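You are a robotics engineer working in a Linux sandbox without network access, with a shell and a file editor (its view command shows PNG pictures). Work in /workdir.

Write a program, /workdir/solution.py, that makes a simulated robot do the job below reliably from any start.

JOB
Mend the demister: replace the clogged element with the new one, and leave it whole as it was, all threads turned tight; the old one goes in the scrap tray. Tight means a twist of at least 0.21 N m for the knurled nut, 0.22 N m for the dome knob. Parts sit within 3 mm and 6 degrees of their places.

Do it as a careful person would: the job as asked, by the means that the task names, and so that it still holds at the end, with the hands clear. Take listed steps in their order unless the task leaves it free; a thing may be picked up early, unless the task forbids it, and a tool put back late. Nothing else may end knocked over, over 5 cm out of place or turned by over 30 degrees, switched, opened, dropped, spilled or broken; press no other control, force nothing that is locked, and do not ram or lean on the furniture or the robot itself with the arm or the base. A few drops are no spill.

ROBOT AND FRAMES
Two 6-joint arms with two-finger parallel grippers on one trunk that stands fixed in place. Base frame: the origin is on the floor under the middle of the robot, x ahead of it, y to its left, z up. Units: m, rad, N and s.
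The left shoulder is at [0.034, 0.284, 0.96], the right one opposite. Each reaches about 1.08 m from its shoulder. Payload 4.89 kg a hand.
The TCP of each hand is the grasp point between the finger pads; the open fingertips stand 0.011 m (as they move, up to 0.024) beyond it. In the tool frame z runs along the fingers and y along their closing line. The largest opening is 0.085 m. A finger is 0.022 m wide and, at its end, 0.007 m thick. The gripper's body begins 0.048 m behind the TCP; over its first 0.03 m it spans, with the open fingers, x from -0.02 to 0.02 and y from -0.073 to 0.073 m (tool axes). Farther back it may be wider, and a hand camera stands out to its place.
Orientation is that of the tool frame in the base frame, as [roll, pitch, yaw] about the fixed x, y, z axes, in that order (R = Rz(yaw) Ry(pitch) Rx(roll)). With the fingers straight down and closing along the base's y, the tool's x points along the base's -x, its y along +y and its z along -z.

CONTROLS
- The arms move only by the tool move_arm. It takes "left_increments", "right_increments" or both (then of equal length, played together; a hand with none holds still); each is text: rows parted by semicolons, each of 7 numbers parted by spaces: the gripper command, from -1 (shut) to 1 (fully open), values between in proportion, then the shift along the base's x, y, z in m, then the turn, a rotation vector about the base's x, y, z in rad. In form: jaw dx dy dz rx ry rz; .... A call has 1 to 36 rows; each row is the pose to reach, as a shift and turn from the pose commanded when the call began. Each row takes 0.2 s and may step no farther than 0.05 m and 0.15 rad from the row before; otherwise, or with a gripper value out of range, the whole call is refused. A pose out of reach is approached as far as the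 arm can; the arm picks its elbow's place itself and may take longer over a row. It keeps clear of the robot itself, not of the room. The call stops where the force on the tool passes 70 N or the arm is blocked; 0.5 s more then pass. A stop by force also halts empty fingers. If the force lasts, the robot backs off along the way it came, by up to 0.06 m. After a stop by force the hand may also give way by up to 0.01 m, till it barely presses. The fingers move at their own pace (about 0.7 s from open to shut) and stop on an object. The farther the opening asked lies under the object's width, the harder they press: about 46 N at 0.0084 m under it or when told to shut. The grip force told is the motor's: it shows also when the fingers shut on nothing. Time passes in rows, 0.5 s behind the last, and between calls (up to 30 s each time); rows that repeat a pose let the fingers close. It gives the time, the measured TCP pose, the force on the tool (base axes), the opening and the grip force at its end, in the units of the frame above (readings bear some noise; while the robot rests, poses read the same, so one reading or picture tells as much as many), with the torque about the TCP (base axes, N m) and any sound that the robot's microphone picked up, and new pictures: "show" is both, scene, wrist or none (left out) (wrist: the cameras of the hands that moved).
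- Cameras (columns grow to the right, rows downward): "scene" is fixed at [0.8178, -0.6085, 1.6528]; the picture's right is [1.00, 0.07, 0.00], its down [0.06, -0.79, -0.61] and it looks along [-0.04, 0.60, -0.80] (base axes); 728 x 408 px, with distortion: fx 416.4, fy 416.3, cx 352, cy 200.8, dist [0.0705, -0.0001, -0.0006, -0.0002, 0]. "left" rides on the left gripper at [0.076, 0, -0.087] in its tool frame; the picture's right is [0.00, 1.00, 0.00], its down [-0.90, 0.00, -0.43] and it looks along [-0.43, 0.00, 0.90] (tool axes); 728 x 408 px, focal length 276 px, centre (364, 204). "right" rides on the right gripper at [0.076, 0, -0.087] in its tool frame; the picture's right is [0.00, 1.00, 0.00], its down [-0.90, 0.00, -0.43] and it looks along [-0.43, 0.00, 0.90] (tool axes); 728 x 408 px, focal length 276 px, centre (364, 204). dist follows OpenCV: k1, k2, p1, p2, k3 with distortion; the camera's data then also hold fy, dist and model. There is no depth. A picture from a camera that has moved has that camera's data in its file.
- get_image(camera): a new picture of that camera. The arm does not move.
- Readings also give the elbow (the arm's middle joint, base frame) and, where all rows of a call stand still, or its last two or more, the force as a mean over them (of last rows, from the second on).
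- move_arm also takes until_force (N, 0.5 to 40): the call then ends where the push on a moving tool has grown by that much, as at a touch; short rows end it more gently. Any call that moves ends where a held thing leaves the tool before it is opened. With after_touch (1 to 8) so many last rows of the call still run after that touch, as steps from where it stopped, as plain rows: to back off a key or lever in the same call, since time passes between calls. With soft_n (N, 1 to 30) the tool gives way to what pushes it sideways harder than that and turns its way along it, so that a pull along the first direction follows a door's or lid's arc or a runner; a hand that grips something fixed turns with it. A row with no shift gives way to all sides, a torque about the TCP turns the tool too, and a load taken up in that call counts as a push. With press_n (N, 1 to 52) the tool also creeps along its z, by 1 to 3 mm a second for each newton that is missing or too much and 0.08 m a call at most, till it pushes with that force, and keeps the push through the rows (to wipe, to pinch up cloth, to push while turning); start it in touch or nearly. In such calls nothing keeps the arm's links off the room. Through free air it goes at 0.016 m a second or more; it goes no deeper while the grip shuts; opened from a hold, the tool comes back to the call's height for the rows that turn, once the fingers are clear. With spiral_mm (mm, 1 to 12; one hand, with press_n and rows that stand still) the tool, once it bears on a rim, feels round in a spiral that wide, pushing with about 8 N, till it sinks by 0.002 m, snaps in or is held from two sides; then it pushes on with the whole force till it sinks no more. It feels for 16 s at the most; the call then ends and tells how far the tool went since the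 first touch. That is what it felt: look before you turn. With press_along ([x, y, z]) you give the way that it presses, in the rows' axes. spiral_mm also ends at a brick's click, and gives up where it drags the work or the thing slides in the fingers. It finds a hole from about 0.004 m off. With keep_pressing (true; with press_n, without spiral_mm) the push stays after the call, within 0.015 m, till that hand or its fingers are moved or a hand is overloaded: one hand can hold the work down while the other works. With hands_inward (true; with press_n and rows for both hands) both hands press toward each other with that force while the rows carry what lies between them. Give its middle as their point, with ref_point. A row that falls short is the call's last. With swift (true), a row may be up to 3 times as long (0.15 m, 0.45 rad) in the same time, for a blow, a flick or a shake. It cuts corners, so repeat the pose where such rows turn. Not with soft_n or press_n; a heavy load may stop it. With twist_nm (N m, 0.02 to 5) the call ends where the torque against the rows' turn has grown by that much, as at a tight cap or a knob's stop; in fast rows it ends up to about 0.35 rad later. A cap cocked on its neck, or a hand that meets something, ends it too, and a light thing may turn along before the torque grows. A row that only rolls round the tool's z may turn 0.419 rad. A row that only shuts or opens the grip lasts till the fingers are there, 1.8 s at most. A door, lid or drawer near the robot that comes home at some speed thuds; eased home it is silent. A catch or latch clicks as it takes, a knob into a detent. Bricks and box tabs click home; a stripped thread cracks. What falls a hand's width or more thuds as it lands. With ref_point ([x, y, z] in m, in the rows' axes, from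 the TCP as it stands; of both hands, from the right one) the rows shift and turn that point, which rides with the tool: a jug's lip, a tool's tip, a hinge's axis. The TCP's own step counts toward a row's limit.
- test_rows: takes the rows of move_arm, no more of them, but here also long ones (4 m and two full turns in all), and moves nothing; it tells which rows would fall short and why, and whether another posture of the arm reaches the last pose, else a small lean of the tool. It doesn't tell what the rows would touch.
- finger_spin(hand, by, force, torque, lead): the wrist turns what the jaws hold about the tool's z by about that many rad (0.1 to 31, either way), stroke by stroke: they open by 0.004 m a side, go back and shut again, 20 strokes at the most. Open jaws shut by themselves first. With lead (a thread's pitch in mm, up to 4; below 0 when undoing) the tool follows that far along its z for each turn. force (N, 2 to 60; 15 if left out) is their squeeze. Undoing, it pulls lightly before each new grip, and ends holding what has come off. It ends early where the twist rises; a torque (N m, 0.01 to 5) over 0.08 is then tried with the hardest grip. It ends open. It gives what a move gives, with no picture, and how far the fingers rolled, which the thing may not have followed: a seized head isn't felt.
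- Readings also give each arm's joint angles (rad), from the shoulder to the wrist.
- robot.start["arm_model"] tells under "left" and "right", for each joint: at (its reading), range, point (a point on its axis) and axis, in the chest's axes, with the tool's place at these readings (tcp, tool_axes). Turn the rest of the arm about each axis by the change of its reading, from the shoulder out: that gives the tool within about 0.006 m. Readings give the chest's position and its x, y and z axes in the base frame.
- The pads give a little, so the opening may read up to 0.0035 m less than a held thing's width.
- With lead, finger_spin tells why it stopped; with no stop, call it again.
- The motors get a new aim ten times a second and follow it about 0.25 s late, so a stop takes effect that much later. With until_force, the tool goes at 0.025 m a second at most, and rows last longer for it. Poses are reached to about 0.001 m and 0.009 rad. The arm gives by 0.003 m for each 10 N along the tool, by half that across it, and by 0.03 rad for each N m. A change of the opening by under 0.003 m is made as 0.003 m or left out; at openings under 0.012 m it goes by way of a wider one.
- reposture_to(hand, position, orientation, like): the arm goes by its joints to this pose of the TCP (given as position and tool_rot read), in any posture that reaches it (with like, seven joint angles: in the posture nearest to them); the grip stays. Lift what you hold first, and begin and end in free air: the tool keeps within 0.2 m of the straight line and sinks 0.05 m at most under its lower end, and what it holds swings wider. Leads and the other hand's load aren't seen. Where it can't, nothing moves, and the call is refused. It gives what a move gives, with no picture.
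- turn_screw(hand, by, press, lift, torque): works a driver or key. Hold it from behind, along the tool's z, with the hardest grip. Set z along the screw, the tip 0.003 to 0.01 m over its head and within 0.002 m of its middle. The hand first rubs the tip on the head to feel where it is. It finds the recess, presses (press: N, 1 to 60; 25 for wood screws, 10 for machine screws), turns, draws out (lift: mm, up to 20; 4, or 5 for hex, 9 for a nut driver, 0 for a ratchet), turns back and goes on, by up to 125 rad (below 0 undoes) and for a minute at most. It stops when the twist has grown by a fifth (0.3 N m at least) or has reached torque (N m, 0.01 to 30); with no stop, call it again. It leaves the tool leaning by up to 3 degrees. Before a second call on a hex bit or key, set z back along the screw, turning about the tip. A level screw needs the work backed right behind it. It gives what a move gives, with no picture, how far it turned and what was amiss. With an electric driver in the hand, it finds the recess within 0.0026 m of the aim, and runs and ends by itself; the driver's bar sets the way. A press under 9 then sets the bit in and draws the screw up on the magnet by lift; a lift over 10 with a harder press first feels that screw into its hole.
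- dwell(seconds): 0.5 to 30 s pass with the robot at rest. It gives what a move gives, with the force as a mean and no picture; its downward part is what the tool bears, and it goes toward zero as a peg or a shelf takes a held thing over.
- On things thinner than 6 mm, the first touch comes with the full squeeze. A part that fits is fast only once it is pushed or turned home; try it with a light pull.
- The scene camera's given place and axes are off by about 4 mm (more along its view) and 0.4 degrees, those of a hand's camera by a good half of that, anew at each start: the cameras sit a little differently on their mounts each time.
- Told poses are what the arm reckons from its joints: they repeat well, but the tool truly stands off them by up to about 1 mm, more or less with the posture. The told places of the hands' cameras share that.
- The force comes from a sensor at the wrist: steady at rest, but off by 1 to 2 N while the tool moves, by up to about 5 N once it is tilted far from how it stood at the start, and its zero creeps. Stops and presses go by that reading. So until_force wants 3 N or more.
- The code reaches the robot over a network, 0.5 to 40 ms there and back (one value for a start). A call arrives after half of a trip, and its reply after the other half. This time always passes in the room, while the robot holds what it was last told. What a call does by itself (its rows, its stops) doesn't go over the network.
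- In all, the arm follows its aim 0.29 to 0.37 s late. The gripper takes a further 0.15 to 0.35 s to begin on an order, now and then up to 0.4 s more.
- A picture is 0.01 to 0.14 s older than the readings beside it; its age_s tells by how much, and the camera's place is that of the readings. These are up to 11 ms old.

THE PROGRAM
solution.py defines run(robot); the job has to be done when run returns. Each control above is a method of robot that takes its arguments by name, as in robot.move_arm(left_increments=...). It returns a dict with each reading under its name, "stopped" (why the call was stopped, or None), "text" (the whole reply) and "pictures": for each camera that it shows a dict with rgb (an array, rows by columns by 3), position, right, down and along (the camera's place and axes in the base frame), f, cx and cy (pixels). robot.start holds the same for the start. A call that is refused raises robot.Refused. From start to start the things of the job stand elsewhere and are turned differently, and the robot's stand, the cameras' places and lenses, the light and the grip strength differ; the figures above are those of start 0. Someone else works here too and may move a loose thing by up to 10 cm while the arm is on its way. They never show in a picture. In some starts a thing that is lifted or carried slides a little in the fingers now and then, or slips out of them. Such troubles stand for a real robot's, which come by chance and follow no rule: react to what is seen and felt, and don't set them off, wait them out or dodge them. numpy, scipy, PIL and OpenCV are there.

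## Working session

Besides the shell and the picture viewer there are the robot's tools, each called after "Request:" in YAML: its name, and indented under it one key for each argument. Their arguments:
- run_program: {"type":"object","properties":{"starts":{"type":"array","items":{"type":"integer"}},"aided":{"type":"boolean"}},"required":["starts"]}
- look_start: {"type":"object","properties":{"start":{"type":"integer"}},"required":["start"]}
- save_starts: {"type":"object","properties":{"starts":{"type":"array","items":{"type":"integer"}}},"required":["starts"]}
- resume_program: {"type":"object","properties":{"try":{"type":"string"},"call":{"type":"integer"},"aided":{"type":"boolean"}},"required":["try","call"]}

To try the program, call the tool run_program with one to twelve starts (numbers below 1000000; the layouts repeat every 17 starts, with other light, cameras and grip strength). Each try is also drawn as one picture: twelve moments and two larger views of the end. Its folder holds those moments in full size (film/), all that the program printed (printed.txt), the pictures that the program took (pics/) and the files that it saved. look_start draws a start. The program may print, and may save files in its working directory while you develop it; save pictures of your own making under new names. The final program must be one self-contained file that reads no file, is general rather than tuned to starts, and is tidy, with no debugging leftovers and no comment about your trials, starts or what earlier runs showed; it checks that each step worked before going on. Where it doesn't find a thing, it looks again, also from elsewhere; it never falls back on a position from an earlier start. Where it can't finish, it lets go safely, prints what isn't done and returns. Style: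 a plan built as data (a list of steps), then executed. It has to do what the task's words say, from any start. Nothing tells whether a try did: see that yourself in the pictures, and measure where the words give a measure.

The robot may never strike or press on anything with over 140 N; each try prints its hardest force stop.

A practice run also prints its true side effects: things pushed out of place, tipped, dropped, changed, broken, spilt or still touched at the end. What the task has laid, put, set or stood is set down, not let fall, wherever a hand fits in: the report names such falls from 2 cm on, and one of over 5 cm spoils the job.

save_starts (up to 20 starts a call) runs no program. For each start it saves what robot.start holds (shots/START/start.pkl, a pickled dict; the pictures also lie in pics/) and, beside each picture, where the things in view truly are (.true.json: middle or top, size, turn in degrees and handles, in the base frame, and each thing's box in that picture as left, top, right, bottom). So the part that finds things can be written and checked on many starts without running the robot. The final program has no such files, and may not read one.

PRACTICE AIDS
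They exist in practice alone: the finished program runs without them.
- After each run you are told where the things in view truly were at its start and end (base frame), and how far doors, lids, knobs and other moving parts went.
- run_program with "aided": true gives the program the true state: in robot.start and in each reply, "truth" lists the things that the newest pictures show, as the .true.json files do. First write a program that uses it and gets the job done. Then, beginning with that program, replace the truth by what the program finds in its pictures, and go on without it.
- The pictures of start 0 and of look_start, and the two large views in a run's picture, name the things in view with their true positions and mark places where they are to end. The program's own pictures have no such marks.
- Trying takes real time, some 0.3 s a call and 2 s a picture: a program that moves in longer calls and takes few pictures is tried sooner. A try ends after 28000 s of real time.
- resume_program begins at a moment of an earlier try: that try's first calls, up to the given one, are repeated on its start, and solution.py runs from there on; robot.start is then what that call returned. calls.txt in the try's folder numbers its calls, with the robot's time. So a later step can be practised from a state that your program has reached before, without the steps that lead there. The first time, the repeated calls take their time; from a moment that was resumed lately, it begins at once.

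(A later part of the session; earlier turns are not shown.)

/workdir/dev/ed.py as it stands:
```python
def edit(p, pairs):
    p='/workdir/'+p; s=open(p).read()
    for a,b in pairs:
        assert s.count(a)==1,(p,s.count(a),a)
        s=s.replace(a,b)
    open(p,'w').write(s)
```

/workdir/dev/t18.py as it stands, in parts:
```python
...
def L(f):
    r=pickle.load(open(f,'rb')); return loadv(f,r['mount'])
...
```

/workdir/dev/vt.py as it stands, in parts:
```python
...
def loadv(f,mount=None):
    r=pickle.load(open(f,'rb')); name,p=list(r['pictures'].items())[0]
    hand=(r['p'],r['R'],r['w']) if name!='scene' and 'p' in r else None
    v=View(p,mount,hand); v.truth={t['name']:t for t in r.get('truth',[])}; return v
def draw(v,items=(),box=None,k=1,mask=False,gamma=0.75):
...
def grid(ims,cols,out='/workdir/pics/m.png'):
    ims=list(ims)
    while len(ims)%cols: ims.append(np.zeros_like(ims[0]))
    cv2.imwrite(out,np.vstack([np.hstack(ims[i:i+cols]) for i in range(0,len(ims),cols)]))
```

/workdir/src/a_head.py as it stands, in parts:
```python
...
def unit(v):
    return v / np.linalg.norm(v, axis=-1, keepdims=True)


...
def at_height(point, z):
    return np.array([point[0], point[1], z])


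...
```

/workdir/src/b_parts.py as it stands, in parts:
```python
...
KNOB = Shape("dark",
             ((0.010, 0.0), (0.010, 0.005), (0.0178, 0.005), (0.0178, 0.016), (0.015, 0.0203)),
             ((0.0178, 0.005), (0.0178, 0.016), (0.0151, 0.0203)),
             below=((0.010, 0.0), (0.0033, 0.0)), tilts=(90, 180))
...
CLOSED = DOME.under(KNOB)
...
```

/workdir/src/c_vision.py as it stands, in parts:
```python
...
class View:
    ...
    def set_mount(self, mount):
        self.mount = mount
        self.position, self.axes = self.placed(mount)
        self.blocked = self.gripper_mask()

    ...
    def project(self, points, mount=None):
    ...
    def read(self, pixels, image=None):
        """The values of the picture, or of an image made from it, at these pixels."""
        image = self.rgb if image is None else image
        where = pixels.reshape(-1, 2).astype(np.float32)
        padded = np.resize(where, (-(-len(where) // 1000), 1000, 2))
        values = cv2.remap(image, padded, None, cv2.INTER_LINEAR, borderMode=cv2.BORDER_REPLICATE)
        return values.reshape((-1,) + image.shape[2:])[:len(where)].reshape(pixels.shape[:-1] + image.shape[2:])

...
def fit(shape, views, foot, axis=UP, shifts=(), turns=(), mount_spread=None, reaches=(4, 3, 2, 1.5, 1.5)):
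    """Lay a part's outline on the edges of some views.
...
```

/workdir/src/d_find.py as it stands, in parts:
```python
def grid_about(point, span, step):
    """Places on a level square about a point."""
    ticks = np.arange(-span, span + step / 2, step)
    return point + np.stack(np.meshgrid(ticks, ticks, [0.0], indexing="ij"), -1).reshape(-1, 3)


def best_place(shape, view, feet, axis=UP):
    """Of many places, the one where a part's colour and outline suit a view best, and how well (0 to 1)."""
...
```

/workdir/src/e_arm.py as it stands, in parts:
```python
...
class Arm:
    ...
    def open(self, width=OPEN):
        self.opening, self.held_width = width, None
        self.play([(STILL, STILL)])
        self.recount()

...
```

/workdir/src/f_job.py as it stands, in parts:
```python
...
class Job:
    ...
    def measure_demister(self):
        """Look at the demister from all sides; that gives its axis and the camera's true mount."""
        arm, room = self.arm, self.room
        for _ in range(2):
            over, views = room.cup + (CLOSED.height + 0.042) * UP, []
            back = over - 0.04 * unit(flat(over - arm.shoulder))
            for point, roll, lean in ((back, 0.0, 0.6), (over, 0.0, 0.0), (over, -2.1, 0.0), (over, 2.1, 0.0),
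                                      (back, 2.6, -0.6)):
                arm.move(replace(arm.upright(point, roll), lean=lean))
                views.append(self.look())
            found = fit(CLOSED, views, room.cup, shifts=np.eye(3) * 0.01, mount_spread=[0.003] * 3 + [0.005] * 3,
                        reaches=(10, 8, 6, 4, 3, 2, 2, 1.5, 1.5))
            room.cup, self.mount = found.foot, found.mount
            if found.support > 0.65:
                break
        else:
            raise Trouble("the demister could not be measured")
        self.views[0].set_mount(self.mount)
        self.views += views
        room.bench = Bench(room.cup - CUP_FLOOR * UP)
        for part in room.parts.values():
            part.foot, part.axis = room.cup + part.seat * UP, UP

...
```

View /workdir/pics/m.png

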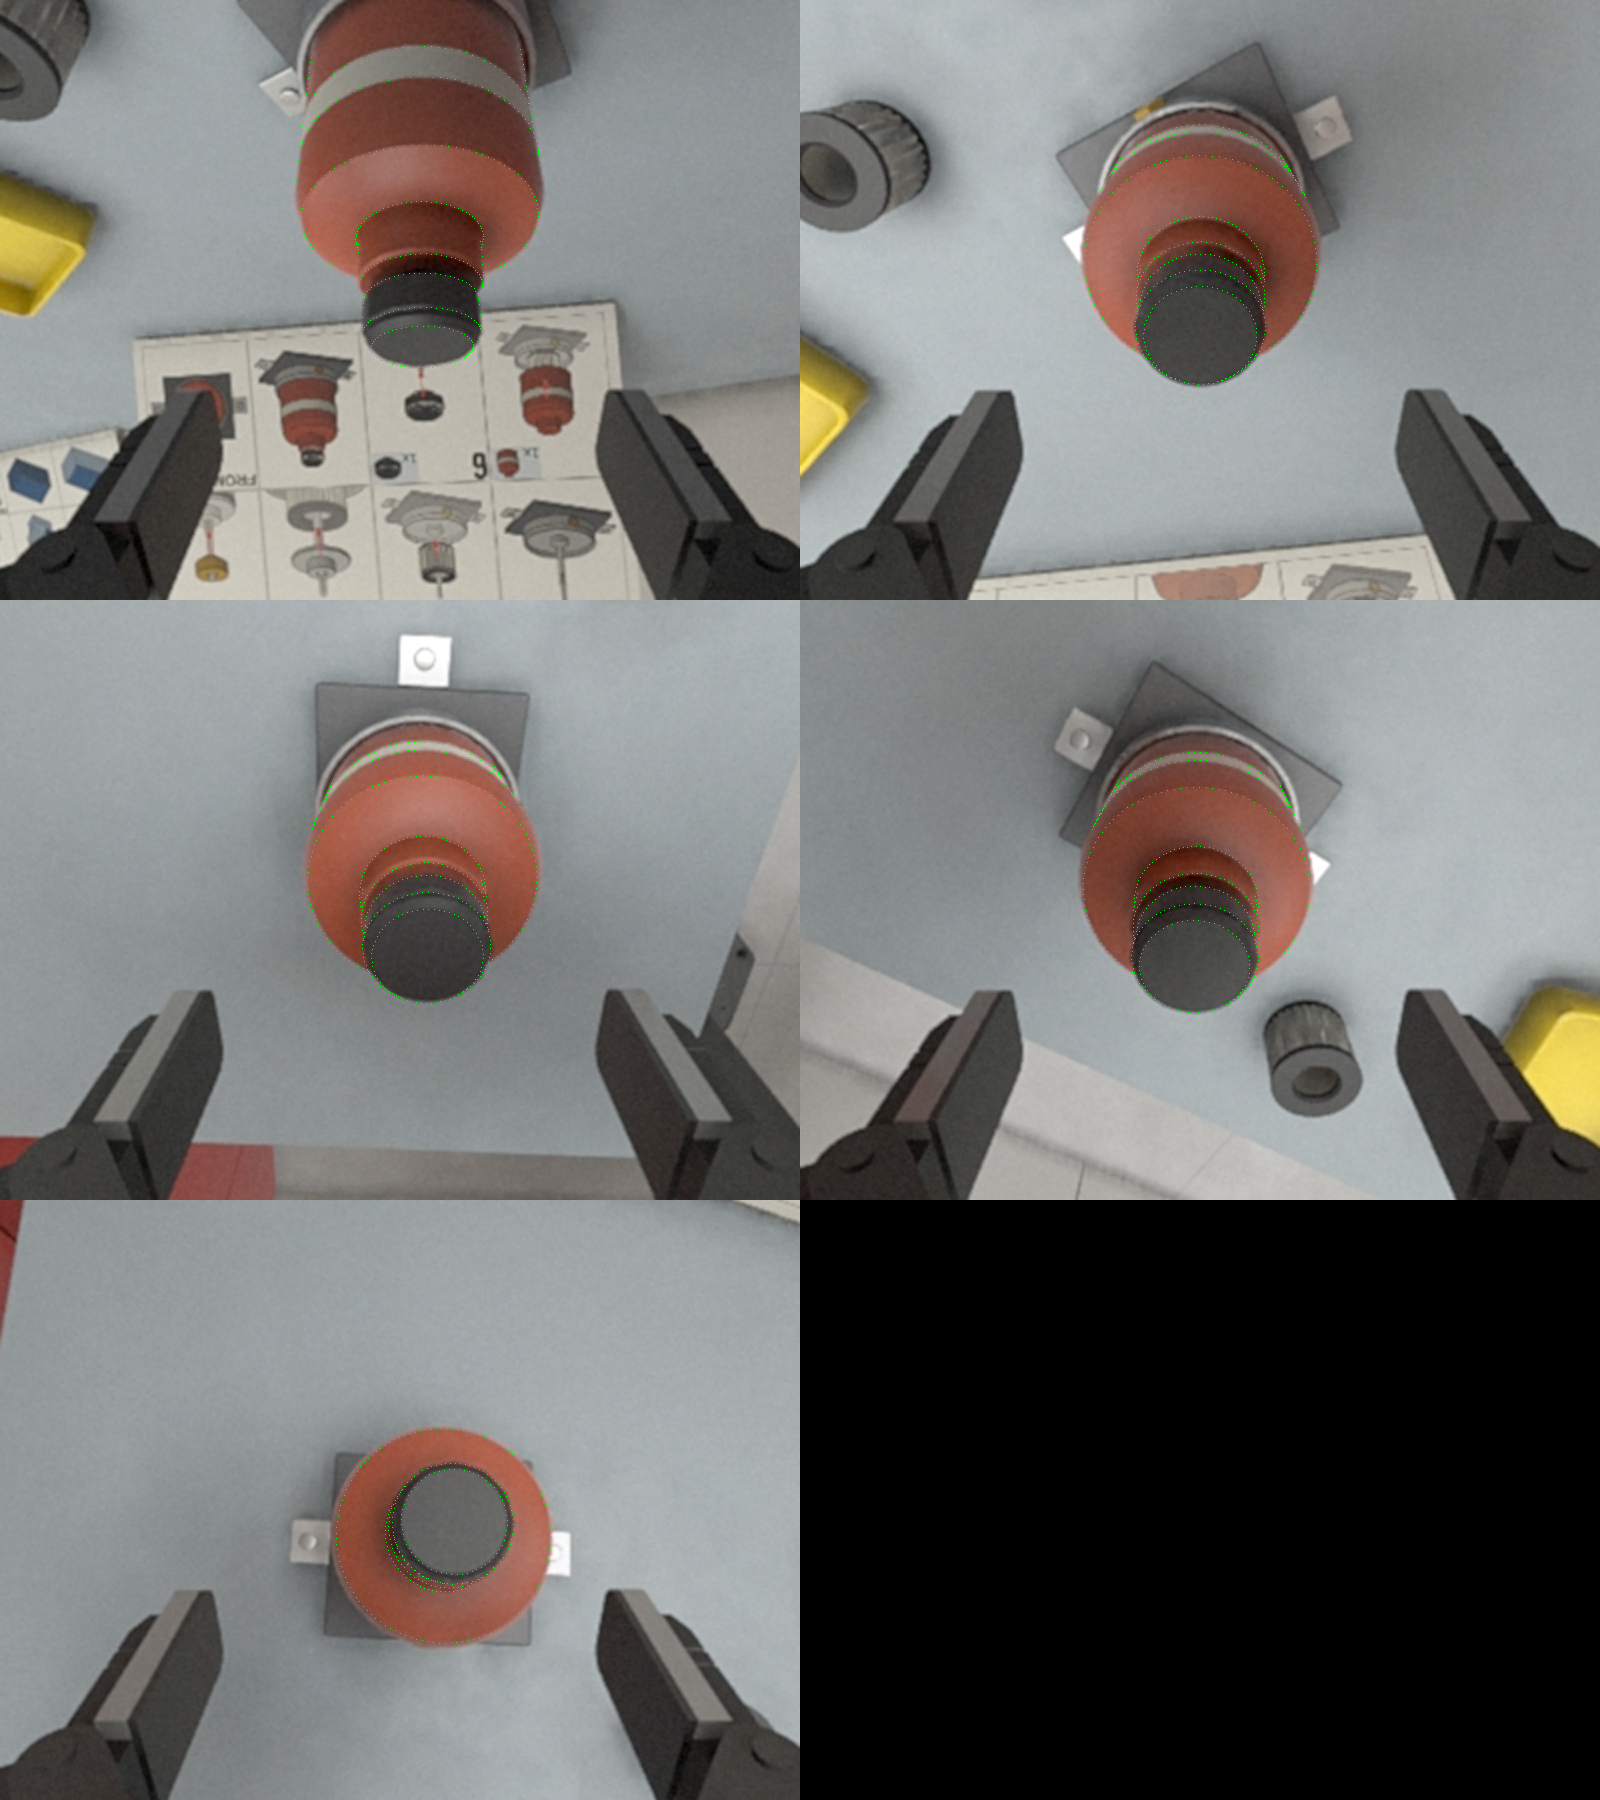

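```bash
cd /workdir && cat > dev/t21.py <<'E'
exec(open('/workdir/dev/vt.py').read())
import re
rng=np.random.default_rng(int(sys.argv[1]))
dirs=sorted(glob.glob('runs/01[78]_start*'))[int(sys.argv[1])::2]
S=[0.003]*3+[0.005]*3
for d in dirs:
    log=open(d+'/log.txt').read()
    nums=[int(n) for n in re.findall(r'#(\d+) PIC right look<measure_demister',log)][:5]
    first=[int(n) for n in re.findall(r'#(\d+) PIC right look<find_demister',log)][-1]
    cup0=np.array([float(x) for x in re.findall(r'fit foot \[(.*?)\]',log)[0].split()])
    views=[loadv(d+'/v%03d.pkl'%i) for i in nums]; v0=loadv(d+'/v%03d.pkl'%first)
    ref=fit(CLOSED,views,cup0,shifts=np.eye(3)*0.01,mount_spread=S,reaches=(16,14,12,10, 8, 6, 4, 3, 2, 2, 1.5, 1.5))
    out=[]
    for k in range(3):
        m=ref.mount+np.r_[unit(rng.normal(size=3))*0.007,unit(rng.normal(size=3))*0.010]
        v0.set_mount(m)
        c,_=best_place(CLOSED,v0,grid_about(at_height(ref.foot,0.768),0.03,0.002)); c=fit(CLOSED,[v0],c,shifts=np.diag([0.01,0.01,0.004])).foot
        r=[]
        for reaches in [(10, 8, 6, 4, 3, 2, 2, 1.5, 1.5),(24,20,16,14,12,10, 8, 6, 4, 3, 2, 2, 1.5, 1.5)]:
            for v in views: v.set_mount(m)
            f=fit(CLOSED,views,c,shifts=np.eye(3)*0.01,mount_spread=S,reaches=reaches)
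            r.append('%.2f/%.1f'%(f.support,1000*np.linalg.norm(f.foot-ref.foot)))
        out.append(' '.join(r))
    print(d[5:],ref.mount*1000,'%.2f'%ref.support,' | '.join(out),flush=True)
E
(python dev/t21.py 0 > /tmp/a0 & python dev/t21.py 1 > /tmp/a1; wait; cat /tmp/a0 /tmp/a1)
```

```text
017_start100 [-0.0669  0.1815  0.9164  1.2201 -1.2931  5.4773] 0.88 0.88/0.0 0.88/0.0 | 0.53/4.4 0.88/0.0 | 0.46/6.1 0.88/0.0
017_start103 [ 1.0082 -2.417   2.0093 -3.7311  0.7951  0.7612] 0.87 0.57/2.4 0.87/0.0 | 0.57/1.7 0.87/0.0 | 0.49/3.9 0.86/0.0
017_start107 [-2.0532 -2.2632 -0.7099 -2.7621 -0.5251  0.2124] 0.84 0.51/2.5 0.84/0.0 | 0.45/7.0 0.84/0.0 | 0.42/7.7 0.84/0.0
017_start87 [ 2.0477  0.6588 -3.8269 -0.4009 -2.8016  3.9064] 0.89 0.47/8.1 0.89/0.0 | 0.89/0.0 0.89/0.0 | 0.41/8.1 0.88/0.0
017_start92 [-0.048  -1.0786  5.3258 -5.7222  2.673  -0.6832] 0.86 0.86/0.0 0.86/0.0 | 0.45/6.1 0.86/0.0 | 0.50/4.1 0.86/0.0
017_start96 [ 0.8973 -0.8087 -3.5827 -0.2138  0.8848 -3.817 ] 0.86 0.51/5.5 0.86/0.0 | 0.86/0.0 0.86/0.0 | 0.86/0.0 0.86/0.0
018_start102 [-0.0908 -1.9932  1.8066 -2.9581  2.6483  3.3545] 0.83 0.45/6.2 0.83/0.0 | 0.83/0.0 0.83/0.0 | 0.43/7.5 0.83/0.0
018_start106 [ 0.5584  0.5544  3.4947 -1.8946  0.3333 -1.3766] 0.88 0.48/7.8 0.88/0.0 | 0.57/4.6 0.88/0.0 | 0.57/2.8 0.87/0.0
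018_start112 [ 1.4133  0.411   3.1529 -1.242  -2.3995  0.4629] 0.88 0.89/0.0 0.88/0.0 | 0.88/0.0 0.88/0.0 | 0.88/0.0 0.88/0.0
018_start117 [-0.2437 -1.0735  4.4663 -3.8531 -1.1083 -6.8452] 0.86 0.86/0.0 0.86/0.0 | 0.47/6.7 0.86/0.0 | 0.86/0.0 0.87/0.0
017_start101 [ 0.8103  0.4371  0.789  -4.3701  1.167  -3.4799] 0.83 0.38/9.2 0.83/0.0 | 0.50/4.6 0.83/0.0 | 0.45/4.6 0.83/0.0
017_start105 [-1.226  -0.5378  0.366  -2.7401 -0.3268  3.9412] 0.85 0.85/0.0 0.85/0.0 | 0.85/0.0 0.86/0.0 | 0.44/6.9 0.86/0.0
017_start85 [ 0.0386  0.6183  0.4752 -8.9387  6.0727 -3.0878] 0.86 0.48/4.9 0.86/0.0 | 0.56/2.5 0.86/0.0 | 0.41/9.4 0.86/0.0
017_start89 [-2.1521 -1.1853  0.1772 -3.3183  0.4524 -1.1588] 0.89 0.89/0.0 0.89/0.0 | 0.89/0.0 0.89/0.0 | 0.89/0.0 0.89/0.0
017_start95 [ 0.5454 -3.3603  2.6264 -0.6822 -2.2488  4.1856] 0.87 0.52/4.2 0.86/0.0 | 0.87/0.0 0.87/0.0 | 0.47/6.0 0.87/0.0
017_start98 [-0.203  -2.2849  0.7169 -0.3118 -0.1614 -0.8042] 0.87 0.49/6.7 0.88/0.0 | 0.88/0.0 0.88/0.0 | 0.57/3.4 0.87/0.0
018_start104 [ 1.5479 -0.03    1.3848 -5.3067  0.4319  0.7656] 0.86 0.47/4.2 0.86/0.0 | 0.86/0.0 0.86/0.0 | 0.46/5.6 0.86/0.0
018_start109 [-0.8171  0.1071  0.3489 -2.3413 -2.9082  1.1999] 0.91 0.51/4.9 0.91/0.0 | 0.52/5.3 0.90/0.0 | 0.40/7.8 0.91/0.0
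018_start113 [-0.3865  1.5157 -3.2362  1.9278  1.032   0.2011] 0.89 0.47/5.5 0.89/0.0 | 0.89/0.0 0.89/0.0 | 0.88/0.0 0.88/0.0
018_start118 [-1.1867 -4.2031 -2.4739 -0.9726 -5.7779  2.4808] 0.79 0.80/0.0 0.79/0.0 | 0.43/6.8 0.80/0.0 | 0.50/4.3 0.80/0.0
```

```bash
cd /workdir && python - <<'E'
import sys; sys.path.insert(0,'dev')
from ed import edit
edit('src/f_job.py',[("reaches=(10, 8, 6, 4, 3, 2, 2, 1.5, 1.5))","reaches=(24, 20, 16, 14, 12, 10, 8, 6, 4, 3, 2, 2, 1.5, 1.5))")])
E
cat dev/topple.py; cat runs/018_start102/printed.txt; awk '/TOPPLING/{f=1} f' runs/018_start102/log.txt | cut -c1-230 | head -120
```

```text
# ======================= topple experiment
_forced = set(); _done = set()
Part.tipped = property(lambda s: s.axis[2] < 0.98 or s.name in _forced)
def _toppling(put):
    def w(job, part):
        if part.name in _done: return put(job, part)
        _done.add(part.name)
        rng = np.random.default_rng(int(abs(job.room.cup[0] * 1e7 + job.room.cup[1] * 1e8)) + len(part.name) + job.robot.n)
        job.park(part)
        rounds = 1 if part.shape in (ELEMENT, DOME) else int(rng.choice([1, 2, 2]))
        def grip(p):
            if p.axis[2] > 0.98: return job.roomiest([job.gripping(p, y, -0.87) for y in YAWS], p, lambda q: 4e-4 * rng.random())
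            return job.gripping(p, np.arctan2(-p.axis[1], -p.axis[0]), -0.87 if p.axis[2] > -0.5 else 0.0)
        def holding(p, spot, yaw):
            pose = Pose(spot, yaw, 0.66)
            return replace(pose, point=spot - pose.axes @ job.hold[0] - p.shape.base(pose.axes @ job.hold[1]))
        job.choose_grip, job.holding = grip, holding
        try:
            for k in range(rounds):
                _forced.add(part.name)
                _say('!!!! TOPPLING', part.name, k, rounds)
                job.take(part)
                spot = job.room.parking_spot(part, job.arm.shoulder)
                pose = job.roomiest([holding(part, spot, y) for y in YAWS if job.arm.reaches(Pose(spot, y, -0.87), Pose(spot + 0.19 * UP, y, -0.87))], part, lambda q: 4e-4 * rng.random())
                job.travel(pose.raised(0.025), part)
                job.arm.feel(pose.raised(-0.012))
                job.arm.open(part.opening); job.arm.move(job.arm.pose.raised(0.05))
                _forced.clear()
                part.place, part.foot = 'lost', spot
                if k + 1 < rounds: job.seek(part)
        except Setback: raise
        except Trouble as t:
            _say('!!!! topple trouble', t); part.place = 'lost'
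        finally:
            _forced.clear(); del job.choose_grip, job.holding
        raise Setback('was toppled')
    return w
PLAN = [(s[0], s[1], s[2], _toppling(s[3])) if len(s) == 4 else s for s in PLAN]
Done: draw the left arm back.
Done: find the demister.
Done: measure the demister.
Done: find the new element.
Done: find the scrap tray and free room.
The dome knob was toppled; fetching it again.
Stopped: the dome knob was not found. Not done: unscrew the dome knob; lift the dome off; unscrew the knurled nut; lift the clamp plate off; put the clogged element in the scrap tray; fit the new element; fit the clamp plate; screw the knurled nut tight; fit the dome; screw the dome knob tight; stand clear.
!!!! TOPPLING dome knob 0 2
#75 t151 rt346 move<travel<reach_for<<genexpr>  p[0.625, 0.0181, 0.9274] q6 -2.84 F[-0.4, 0.8, 1.4] Tz -0.20 w 0.0529 g0 
#76 t157 rt353 feel<reach_for<<genexpr><take {'until_force': 5.0} p[0.6248, 0.0178, 0.7978] q6 -2.84 F[-0.8, 0.3, 1.4] Tz -0.14 w 0.0529 g0 
#77 PIC right look<sight<reach_for<<genexpr> | 
       best_place [0.6727 0.0243 0.7388] 0.86 [0. 0. 1.]
       fit foot [0.673  0.0241 0.7388] axis [0. 0. 1.] support 0.81 n 176
#78 t160 rt357 feel<reach_for<<genexpr><take {'until_force': 5.0} p[0.6635, 0.0226, 0.7653] q6 -2.86 F[-0.9, 0.9, 1.8] Tz -0.18 w 0.0529 g0 
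#79 PIC right look<sight<reach_for<<genexpr> | 
       best_place [0.673  0.0241 0.7388] 0.89 [0. 0. 1.]
       fit foot [0.6728 0.0242 0.7388] axis [0. 0. 1.] support 0.87 n 223
#80 t162 rt361 shut<grasp<<genexpr><take  p[0.6635, 0.0226, 0.7653] q6 -2.86 F[-0.9, 0.9, 2.2] Tz -0.19 w 0.0359 g40 
#81 t164 rt365 move<take<transfer  p[0.663, 0.0229, 0.9274] q6 -2.86 F[-0.9, 0.0, 0.8] Tz -0.14 w 0.0359 g40 
#82 PIC right look<check_hold<take<transfer | dome knob [0.674, 0.024, 0.913] tilt 0 yaw -143.0
       fit foot [0.6731 0.0233 0.9013] axis [ 0.     -0.0008  1.    ] support 0.91 n 192
       fit foot [0.6731 0.0233 0.9013] axis [-0.0021 -0.001   1.    ] support 0.91 n 191
#83 t170 rt379 move<travel<transfer  p[0.6603, 0.0293, 0.9269] q6 -0.39 F[0.6, 0.0, 0.6] Tz 0.01 w 0.0359 g40 
#84 t174 rt390 move<travel<transfer  p[0.6589, 0.0329, 0.7926] q6 1.25 F[-0.3, -0.5, 2.6] Tz -0.03 w 0.0359 g40 
#85 t176 rt394 feel<transfer {'until_force': 4.0} p[0.6592, 0.0329, 0.7688] q6 1.25 F[0.0, 1.4, 3.2] Tz -0.14 w 0.0359 g40 stopped in row 7 (right hand): the force on the tool changed by as much as was asked; the commanded pose no
#86 t177 rt397 open<transfer  p[0.6592, 0.0328, 0.7687] q6 1.25 F[-0.2, 0.7, 2.3] Tz -0.12 w 0.0529 g0 
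#87 t178 rt399 move<transfer  p[0.659, 0.033, 0.8191] q6 1.25 F[-0.4, 1.1, 1.9] Tz -0.18 w 0.0529 g0 
#88 PIC right look<other_views<seek<transfer | dome knob [0.67, 0.022, 0.758] tilt 90 yaw 52.0
       best_place [ 0.9662 -0.1198  0.7388] 0.51 [0. 0. 1.]
       best_place [ 0.898  -0.1287  0.7566] 0.51 [0.809  0.5878 0.    ]
       best_place [ 0.9093 -0.143   0.7566] 0.73 [0.5878 0.809  0.    ]
#89 t184 rt409 move<travel<close_views<inspect  p[0.8865, -0.144, 0.9273] q6 2.10 F[-0.9, 0.2, 0.8] Tz 0.00 w 0.0529 g0 
#90 PIC right look<close_views<inspect<seek | ampoule box [1.152, -0.46, 0.749] tilt 0 yaw 41.0
#91 t188 rt418 move<travel<close_views<inspect  p[0.8865, -0.1439, 0.9274] q6 -0.00 F[-0.8, -0.2, 0.6] Tz 0.02 w 0.0529 g0 
#92 PIC right look<close_views<inspect<seek | 
#93 t193 rt427 move<travel<close_views<inspect  p[0.8863, -0.1439, 0.9273] q6 -2.10 F[-0.1, 0.7, 0.6] Tz 0.02 w 0.0529 g0 
#94 PIC right look<close_views<inspect<seek | 
       fit foot [ 0.9082 -0.1632  0.7567] axis [0.8524 0.5228 0.0093] support 0.31 n 338
       fit foot [ 0.9181 -0.1495  0.7561] axis [-0.849  -0.5284  0.0099] support 0.28 n 327
#95 t198 rt438 move<travel<other_views<seek  p[0.607, -0.0226, 1.0999] q6 -0.00 F[0.1, -0.5, 0.4] Tz 0.01 w 0.0529 g0 
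#96 PIC right look<other_views<seek<transfer | 
       best_place [0.6662 0.0242 0.7388] 0.78 [0. 0. 1.]
#97 t203 rt449 move<travel<close_views<inspect  p[0.6657, 0.0247, 0.9266] q6 -2.09 F[-1.1, -0.8, 1.7] Tz 0.03 w 0.0529 g0 
#98 PIC right look<close_views<inspect<seek | 
#99 t208 rt458 move<travel<close_views<inspect  p[0.6657, 0.0245, 0.9268] q6 -0.00 F[-0.2, 0.1, 0.6] Tz 0.02 w 0.0529 g0 
#100 PIC right look<close_views<inspect<seek | 
#101 t213 rt467 move<travel<close_views<inspect  p[0.6656, 0.0245, 0.927] q6 2.10 F[0.0, 0.2, 0.9] Tz 0.00 w 0.0529 g0 
#102 PIC right look<close_views<inspect<seek | 
       fit foot [0.6667 0.0233 0.7382] axis [-0.0034 -0.0147  0.9999] support 0.40 n 336
       fit foot [0.6762 0.0154 0.7564] axis [-0.7936  0.6083 -0.0144] support 0.66 n 343
       fit foot [0.6593 0.0307 0.7563] axis [ 0.7027 -0.7114  0.0105] support 0.36 n 376
       fit foot [0.6589 0.0289 0.7563] axis [ 0.7878 -0.6159 -0.0031] support 0.54 n 372
       fit foot [0.6678 0.0218 0.7599] axis [-0.0056  0.0327 -0.9995] support 0.41 n 350
!!!! TOPPLING dome knob 1 2
#103 t218 rt480 move<travel<reach_for<<genexpr>  p[0.7056, -0.0073, 0.9269] q6 0.64 F[-0.5, 1.1, 0.2] Tz 0.11 w 0.0529 g0 
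#104 t222 rt487 feel<reach_for<<genexpr><take {'until_force': 5.0} p[0.7057, -0.0077, 0.8538] q6 0.64 F[-1.1, 0.8, 0.5] Tz 0.06 w 0.0529 g0 stopped in row 14 (right hand): the force on the tool changed by as much as was asked; the
#105 t223 rt489 move<reach_for<<genexpr><take  p[0.736, -0.0307, 0.8857] q6 0.61 F[-1.2, 1.5, -0.4] Tz 0.11 w 0.0529 g0 
#106 PIC right look<other_views<seek<reach_for | 
       best_place [0.6672 0.0214 0.7388] 0.76 [0. 0. 1.]
#107 t227 rt496 move<travel<close_views<inspect  p[0.6669, 0.0218, 0.9272] q6 2.10 F[0.2, 0.4, 0.2] Tz 0.01 w 0.0529 g0 
#108 PIC right look<close_views<inspect<seek | 
#109 t232 rt505 move<travel<close_views<inspect  p[0.6668, 0.0217, 0.9273] q6 0.00 F[-0.2, 0.1, 1.1] Tz 0.01 w 0.0529 g0 
#110 PIC right look<close_views<inspect<seek | 
#111 t236 rt513 move<travel<close_views<inspect  p[0.6667, 0.0218, 0.9272] q6 -2.09 F[-0.6, -0.8, 1.1] Tz 0.01 w 0.0529 g0 
#112 PIC right look<close_views<inspect<seek | 
       fit foot [0.6663 0.0233 0.7387] axis [ 0.0046 -0.0152  0.9999] support 0.38 n 336
       fit foot [0.6761 0.0153 0.7565] axis [-0.7882  0.6151 -0.0188] support 0.62 n 344
       fit foot [0.6591 0.0311 0.756 ] axis [ 0.69   -0.7238  0.0055] support 0.39 n 375
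       fit foot [0.6589 0.0288 0.7565] axis [ 0.7922 -0.6101 -0.0106] support 0.50 n 374
       fit foot [0.6652 0.024  0.7599] axis [ 0.0107  0.003  -0.9999] support 0.30 n 349
#113 t242 rt523 move<travel<other_views<seek  p[0.6103, -0.0309, 1.1004] q6 0.00 F[-0.5, 0.4, 0.3] Tz -0.01 w 0.0529 g0 
#114 PIC right look<other_views<seek<reach_for | 
       best_place [ 0.8982 -0.1008  0.7566] 0.54 [0.5878 0.809  0.    ]
       best_place [ 0.9011 -0.1053  0.7566] 0.72 [0.309  0.9511 0.    ]
#115 t249 rt534 move<travel<close_views<inspect  p[0.8758, -0.1058, 0.9268] q6 2.10 F[-0.7, 0.4, 1.1] Tz 0.01 w 0.0529 g0 
#116 PIC right look<close_views<inspect<seek | 
#117 t253 rt542 move<travel<close_views<inspect  p[0.8757, -0.1058, 0.9267] q6 0.01 F[-0.6, -0.5, 0.8] Tz 0.02 w 0.0529 g0 
#118 PIC right look<close_views<inspect<seek | 
#119 t258 rt550 move<travel<close_views<inspect  p[0.8759, -0.1059, 0.9272] q6 -2.10 F[-0.9, 0.4, 0.7] Tz 0.02 w 0.0529 g0 
#120 PIC right look<close_views<inspect<seek | 
#121 t264 rt561 move<travel<other_views<seek  p[0.6695, -0.0476, 1.0618] q6 0.61 F[-0.2, 0.1, 0.6] Tz 0.02 w 0.0529 g0 
#122 t266 rt564 move<travel<other_views<seek  p[0.6102, -0.0301, 1.1001] q6 1.40 F[-0.5, -1.0, 0.5] Tz 0.00 w 0.0529 g0 
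#123 PIC right look<other_views<seek<reach_for | 
       best_place [ 0.8832 -0.0776  0.7388] 0.71 [0. 0. 1.]
#124 t269 rt570 move<travel<close_views<inspect  p[0.8553, -0.0898, 0.9272] q6 2.10 F[-0.6, 0.0, 0.7] Tz 0.02 w 0.0529 g0 
#125 PIC right look<close_views<inspect<seek | 
#126 t274 rt578 move<travel<close_views<inspect  p[0.8551, -0.0896, 0.9274] q6 -0.00 F[-1.4, 0.7, 0.7] Tz 0.03 w 0.0529 g0 
#127 PIC right look<close_views<inspect<seek | knurled nut [0.764, -0.085, 0.833] tilt 0 yaw -45.0
#128 t278 rt587 move<travel<close_views<inspect  p[0.8548, -0.0894, 0.9273] q6 -2.10 F[-0.3, 0.3, 0.2] Tz 0.02 w 0.0529 g0 
#129 PIC right look<close_views<inspect<seek | 
       fit foot [ 0.8706 -0.0617  0.7578] axis [ 0.9993  0.0182 -0.0333] support 0.32 n 370
       fit foot [ 0.8694 -0.0978  0.7583] axis [-0.2668  0.9636  0.0167] support 0.38 n 332
       fit foot [ 0.8774 -0.095   0.7569] axis [-0.5745  0.818   0.027 ] support 0.37 n 348
       fit foot [ 0.8914 -0.0812  0.7569] axis [-0.8384  0.545   0.0028] support 0.29 n 348
       fit foot [ 0.8936 -0.0758  0.7582] axis [-0.9309  0.3653 -0.0021] support 0.33 n 349
       fit foot [ 0.8951 -0.069   0.7569] axis [-0.9852  0.1704  0.0181] support 0.33 n 343
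       fit foot [ 0.8928 -0.0586  0.7594] axis [-0.9427 -0.3331 -0.0198] support 0.31 n 330
       fit foot [ 0.8908 -0.0505  0.7576] axis [-0.8084 -0.5883 -0.0195] support 0.35 n 342
       fit foot [ 0.866  -0.0761  0.7583] axis [ 0.2685 -0.9626 -0.0359] support 0.32 n 377
       fit foot [ 0.874  -0.0692  0.7566] axis [ 0.9122 -0.4091  0.0246] support 0.30 n 374
#130 t283 rt596 move<travel<other_views<seek  p[0.6099, -0.0308, 1.1001] q6 -1.40 F[0.4, 0.2, 0.8] Tz 0.02 w 0.0529 g0 
#131 PIC right look<other_views<seek<reach_for | 
       best_place [ 0.8502 -0.0458  0.7566] 0.53 [0. 1. 0.]
       best_place [0.9763 0.1437 0.7566] 0.56 [-0.309   0.9511  0.    ]
       best_place [0.9732 0.1512 0.7566] 0.75 [-0.5878  0.809   0.    ]
#132 t286 rt602 move<travel<close_views<inspect  p[0.7163, -0.0001, 1.0996] q6 -2.10 F[-0.9, 0.4, 0.4] Tz 0.00 w 0.0529 g0 
#133 PIC right look<close_views<inspect<seek | 
#134 t291 rt609 move<travel<close_views<inspect  p[0.7169, -0.0005, 1.1001] q6 0.00 F[0.1, 0.9, 1.1] Tz 0.01 w 0.0529 g0 
#135 PIC right look<close_views<inspect<seek | 
#136 t296 rt617 move<travel<close_views<inspect  p[0.717, -0.0006, 1.0999] q6 2.10 F[-0.3, 0.9, 0.3] Tz 0.00 w 0.0529 g0 
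#137 PIC right look<close_views<inspect<seek | 
       fit foot [0.99   0.159  0.7561] axis [-0.4389  0.8985  0.0129] support 0.55 n 197
       fit foot [0.9734 0.1431 0.7564] axis [-0.6436  0.7652  0.0148] support 0.53 n 168
       fit foot [0.9656 0.1383 0.7566] axis [-0.7866  0.6175  0.0014] support 0.50 n 138
       fit foot [0.9704 0.1608 0.7568] axis [ 0.2963 -0.9551 -0.0029] support 0.39 n 137
       fit foot [0.9621 0.1558 0.7565] axis [ 0.6035 -0.7973 -0.002 ] support 0.59 n 167
       fit foot [0.9503 0.1496 0.7563] axis [ 0.68   -0.7331 -0.0065] support 0.53 n 167
#138 t299 rt624 move<travel<other_views<seek  p[0.6099, -0.0307, 1.0997] q6 2.61 F[-0.5, -0.7, 0.9] Tz 0.01 w 0.0529 g0 
#139 PIC right look<other_views<seek<reach_for | 
       best_place [ 0.7692 -0.0258  0.7566] 0.59 [0.5878 0.809  0.    ]
       best_place [ 0.707  -0.0296  0.7566] 0.52 [ 0.809  -0.5878  0.    ]
#140 t303 rt633 move<travel<close_views<inspect  p[0.7749, -0.0171, 0.9272] q6 2.10 F[-0.5, 0.3, 0.8] Tz -0.01 w 0.0529 g0 
#141 PIC right look<close_views<inspect<seek | 
#142 t308 rt640 move<travel<close_views<inspect  p[0.7746, -0.0171, 0.9274] q6 0.00 F[-1.0, 0.3, 0.3] Tz 0.01 w 0.0529 g0 
#143 PIC right look<close_views<inspect<seek | 
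#144 t313 rt650 move<travel<close_views<inspect  p[0.7745, -0.0169, 0.9275] q6 -2.10 F[-0.3, 0.5, 0.9] Tz 0.02 w 0.0529 g0 
#145 PIC right look<close_views<inspect<seek | 
```

```bash
cd /workdir && cat > dev/t22.py <<'E'
exec(open('/workdir/dev/t18.py').read().split("if __name__")[0])
d='runs/018_start102/'
views=[L(d+'v%03d.pkl'%i) for i in (108,110,112)]
foot,axis=np.array([0.6761,0.0153,0.7565]),unit(np.array([-0.7882,0.6151,-0.0188]))
ims=[]
for dr in (0,1):
  for v in views:
    u,w=v.project(foot+0.01*axis).astype(int)
    ims.append(draw(v,[(KNOB,foot,axis)] if dr else [],box=(u-35,w-35,u+35,w+35),k=7,gamma=0.5))
grid(ims,3)
E
python dev/t22.py
```

```text
(no output)
```

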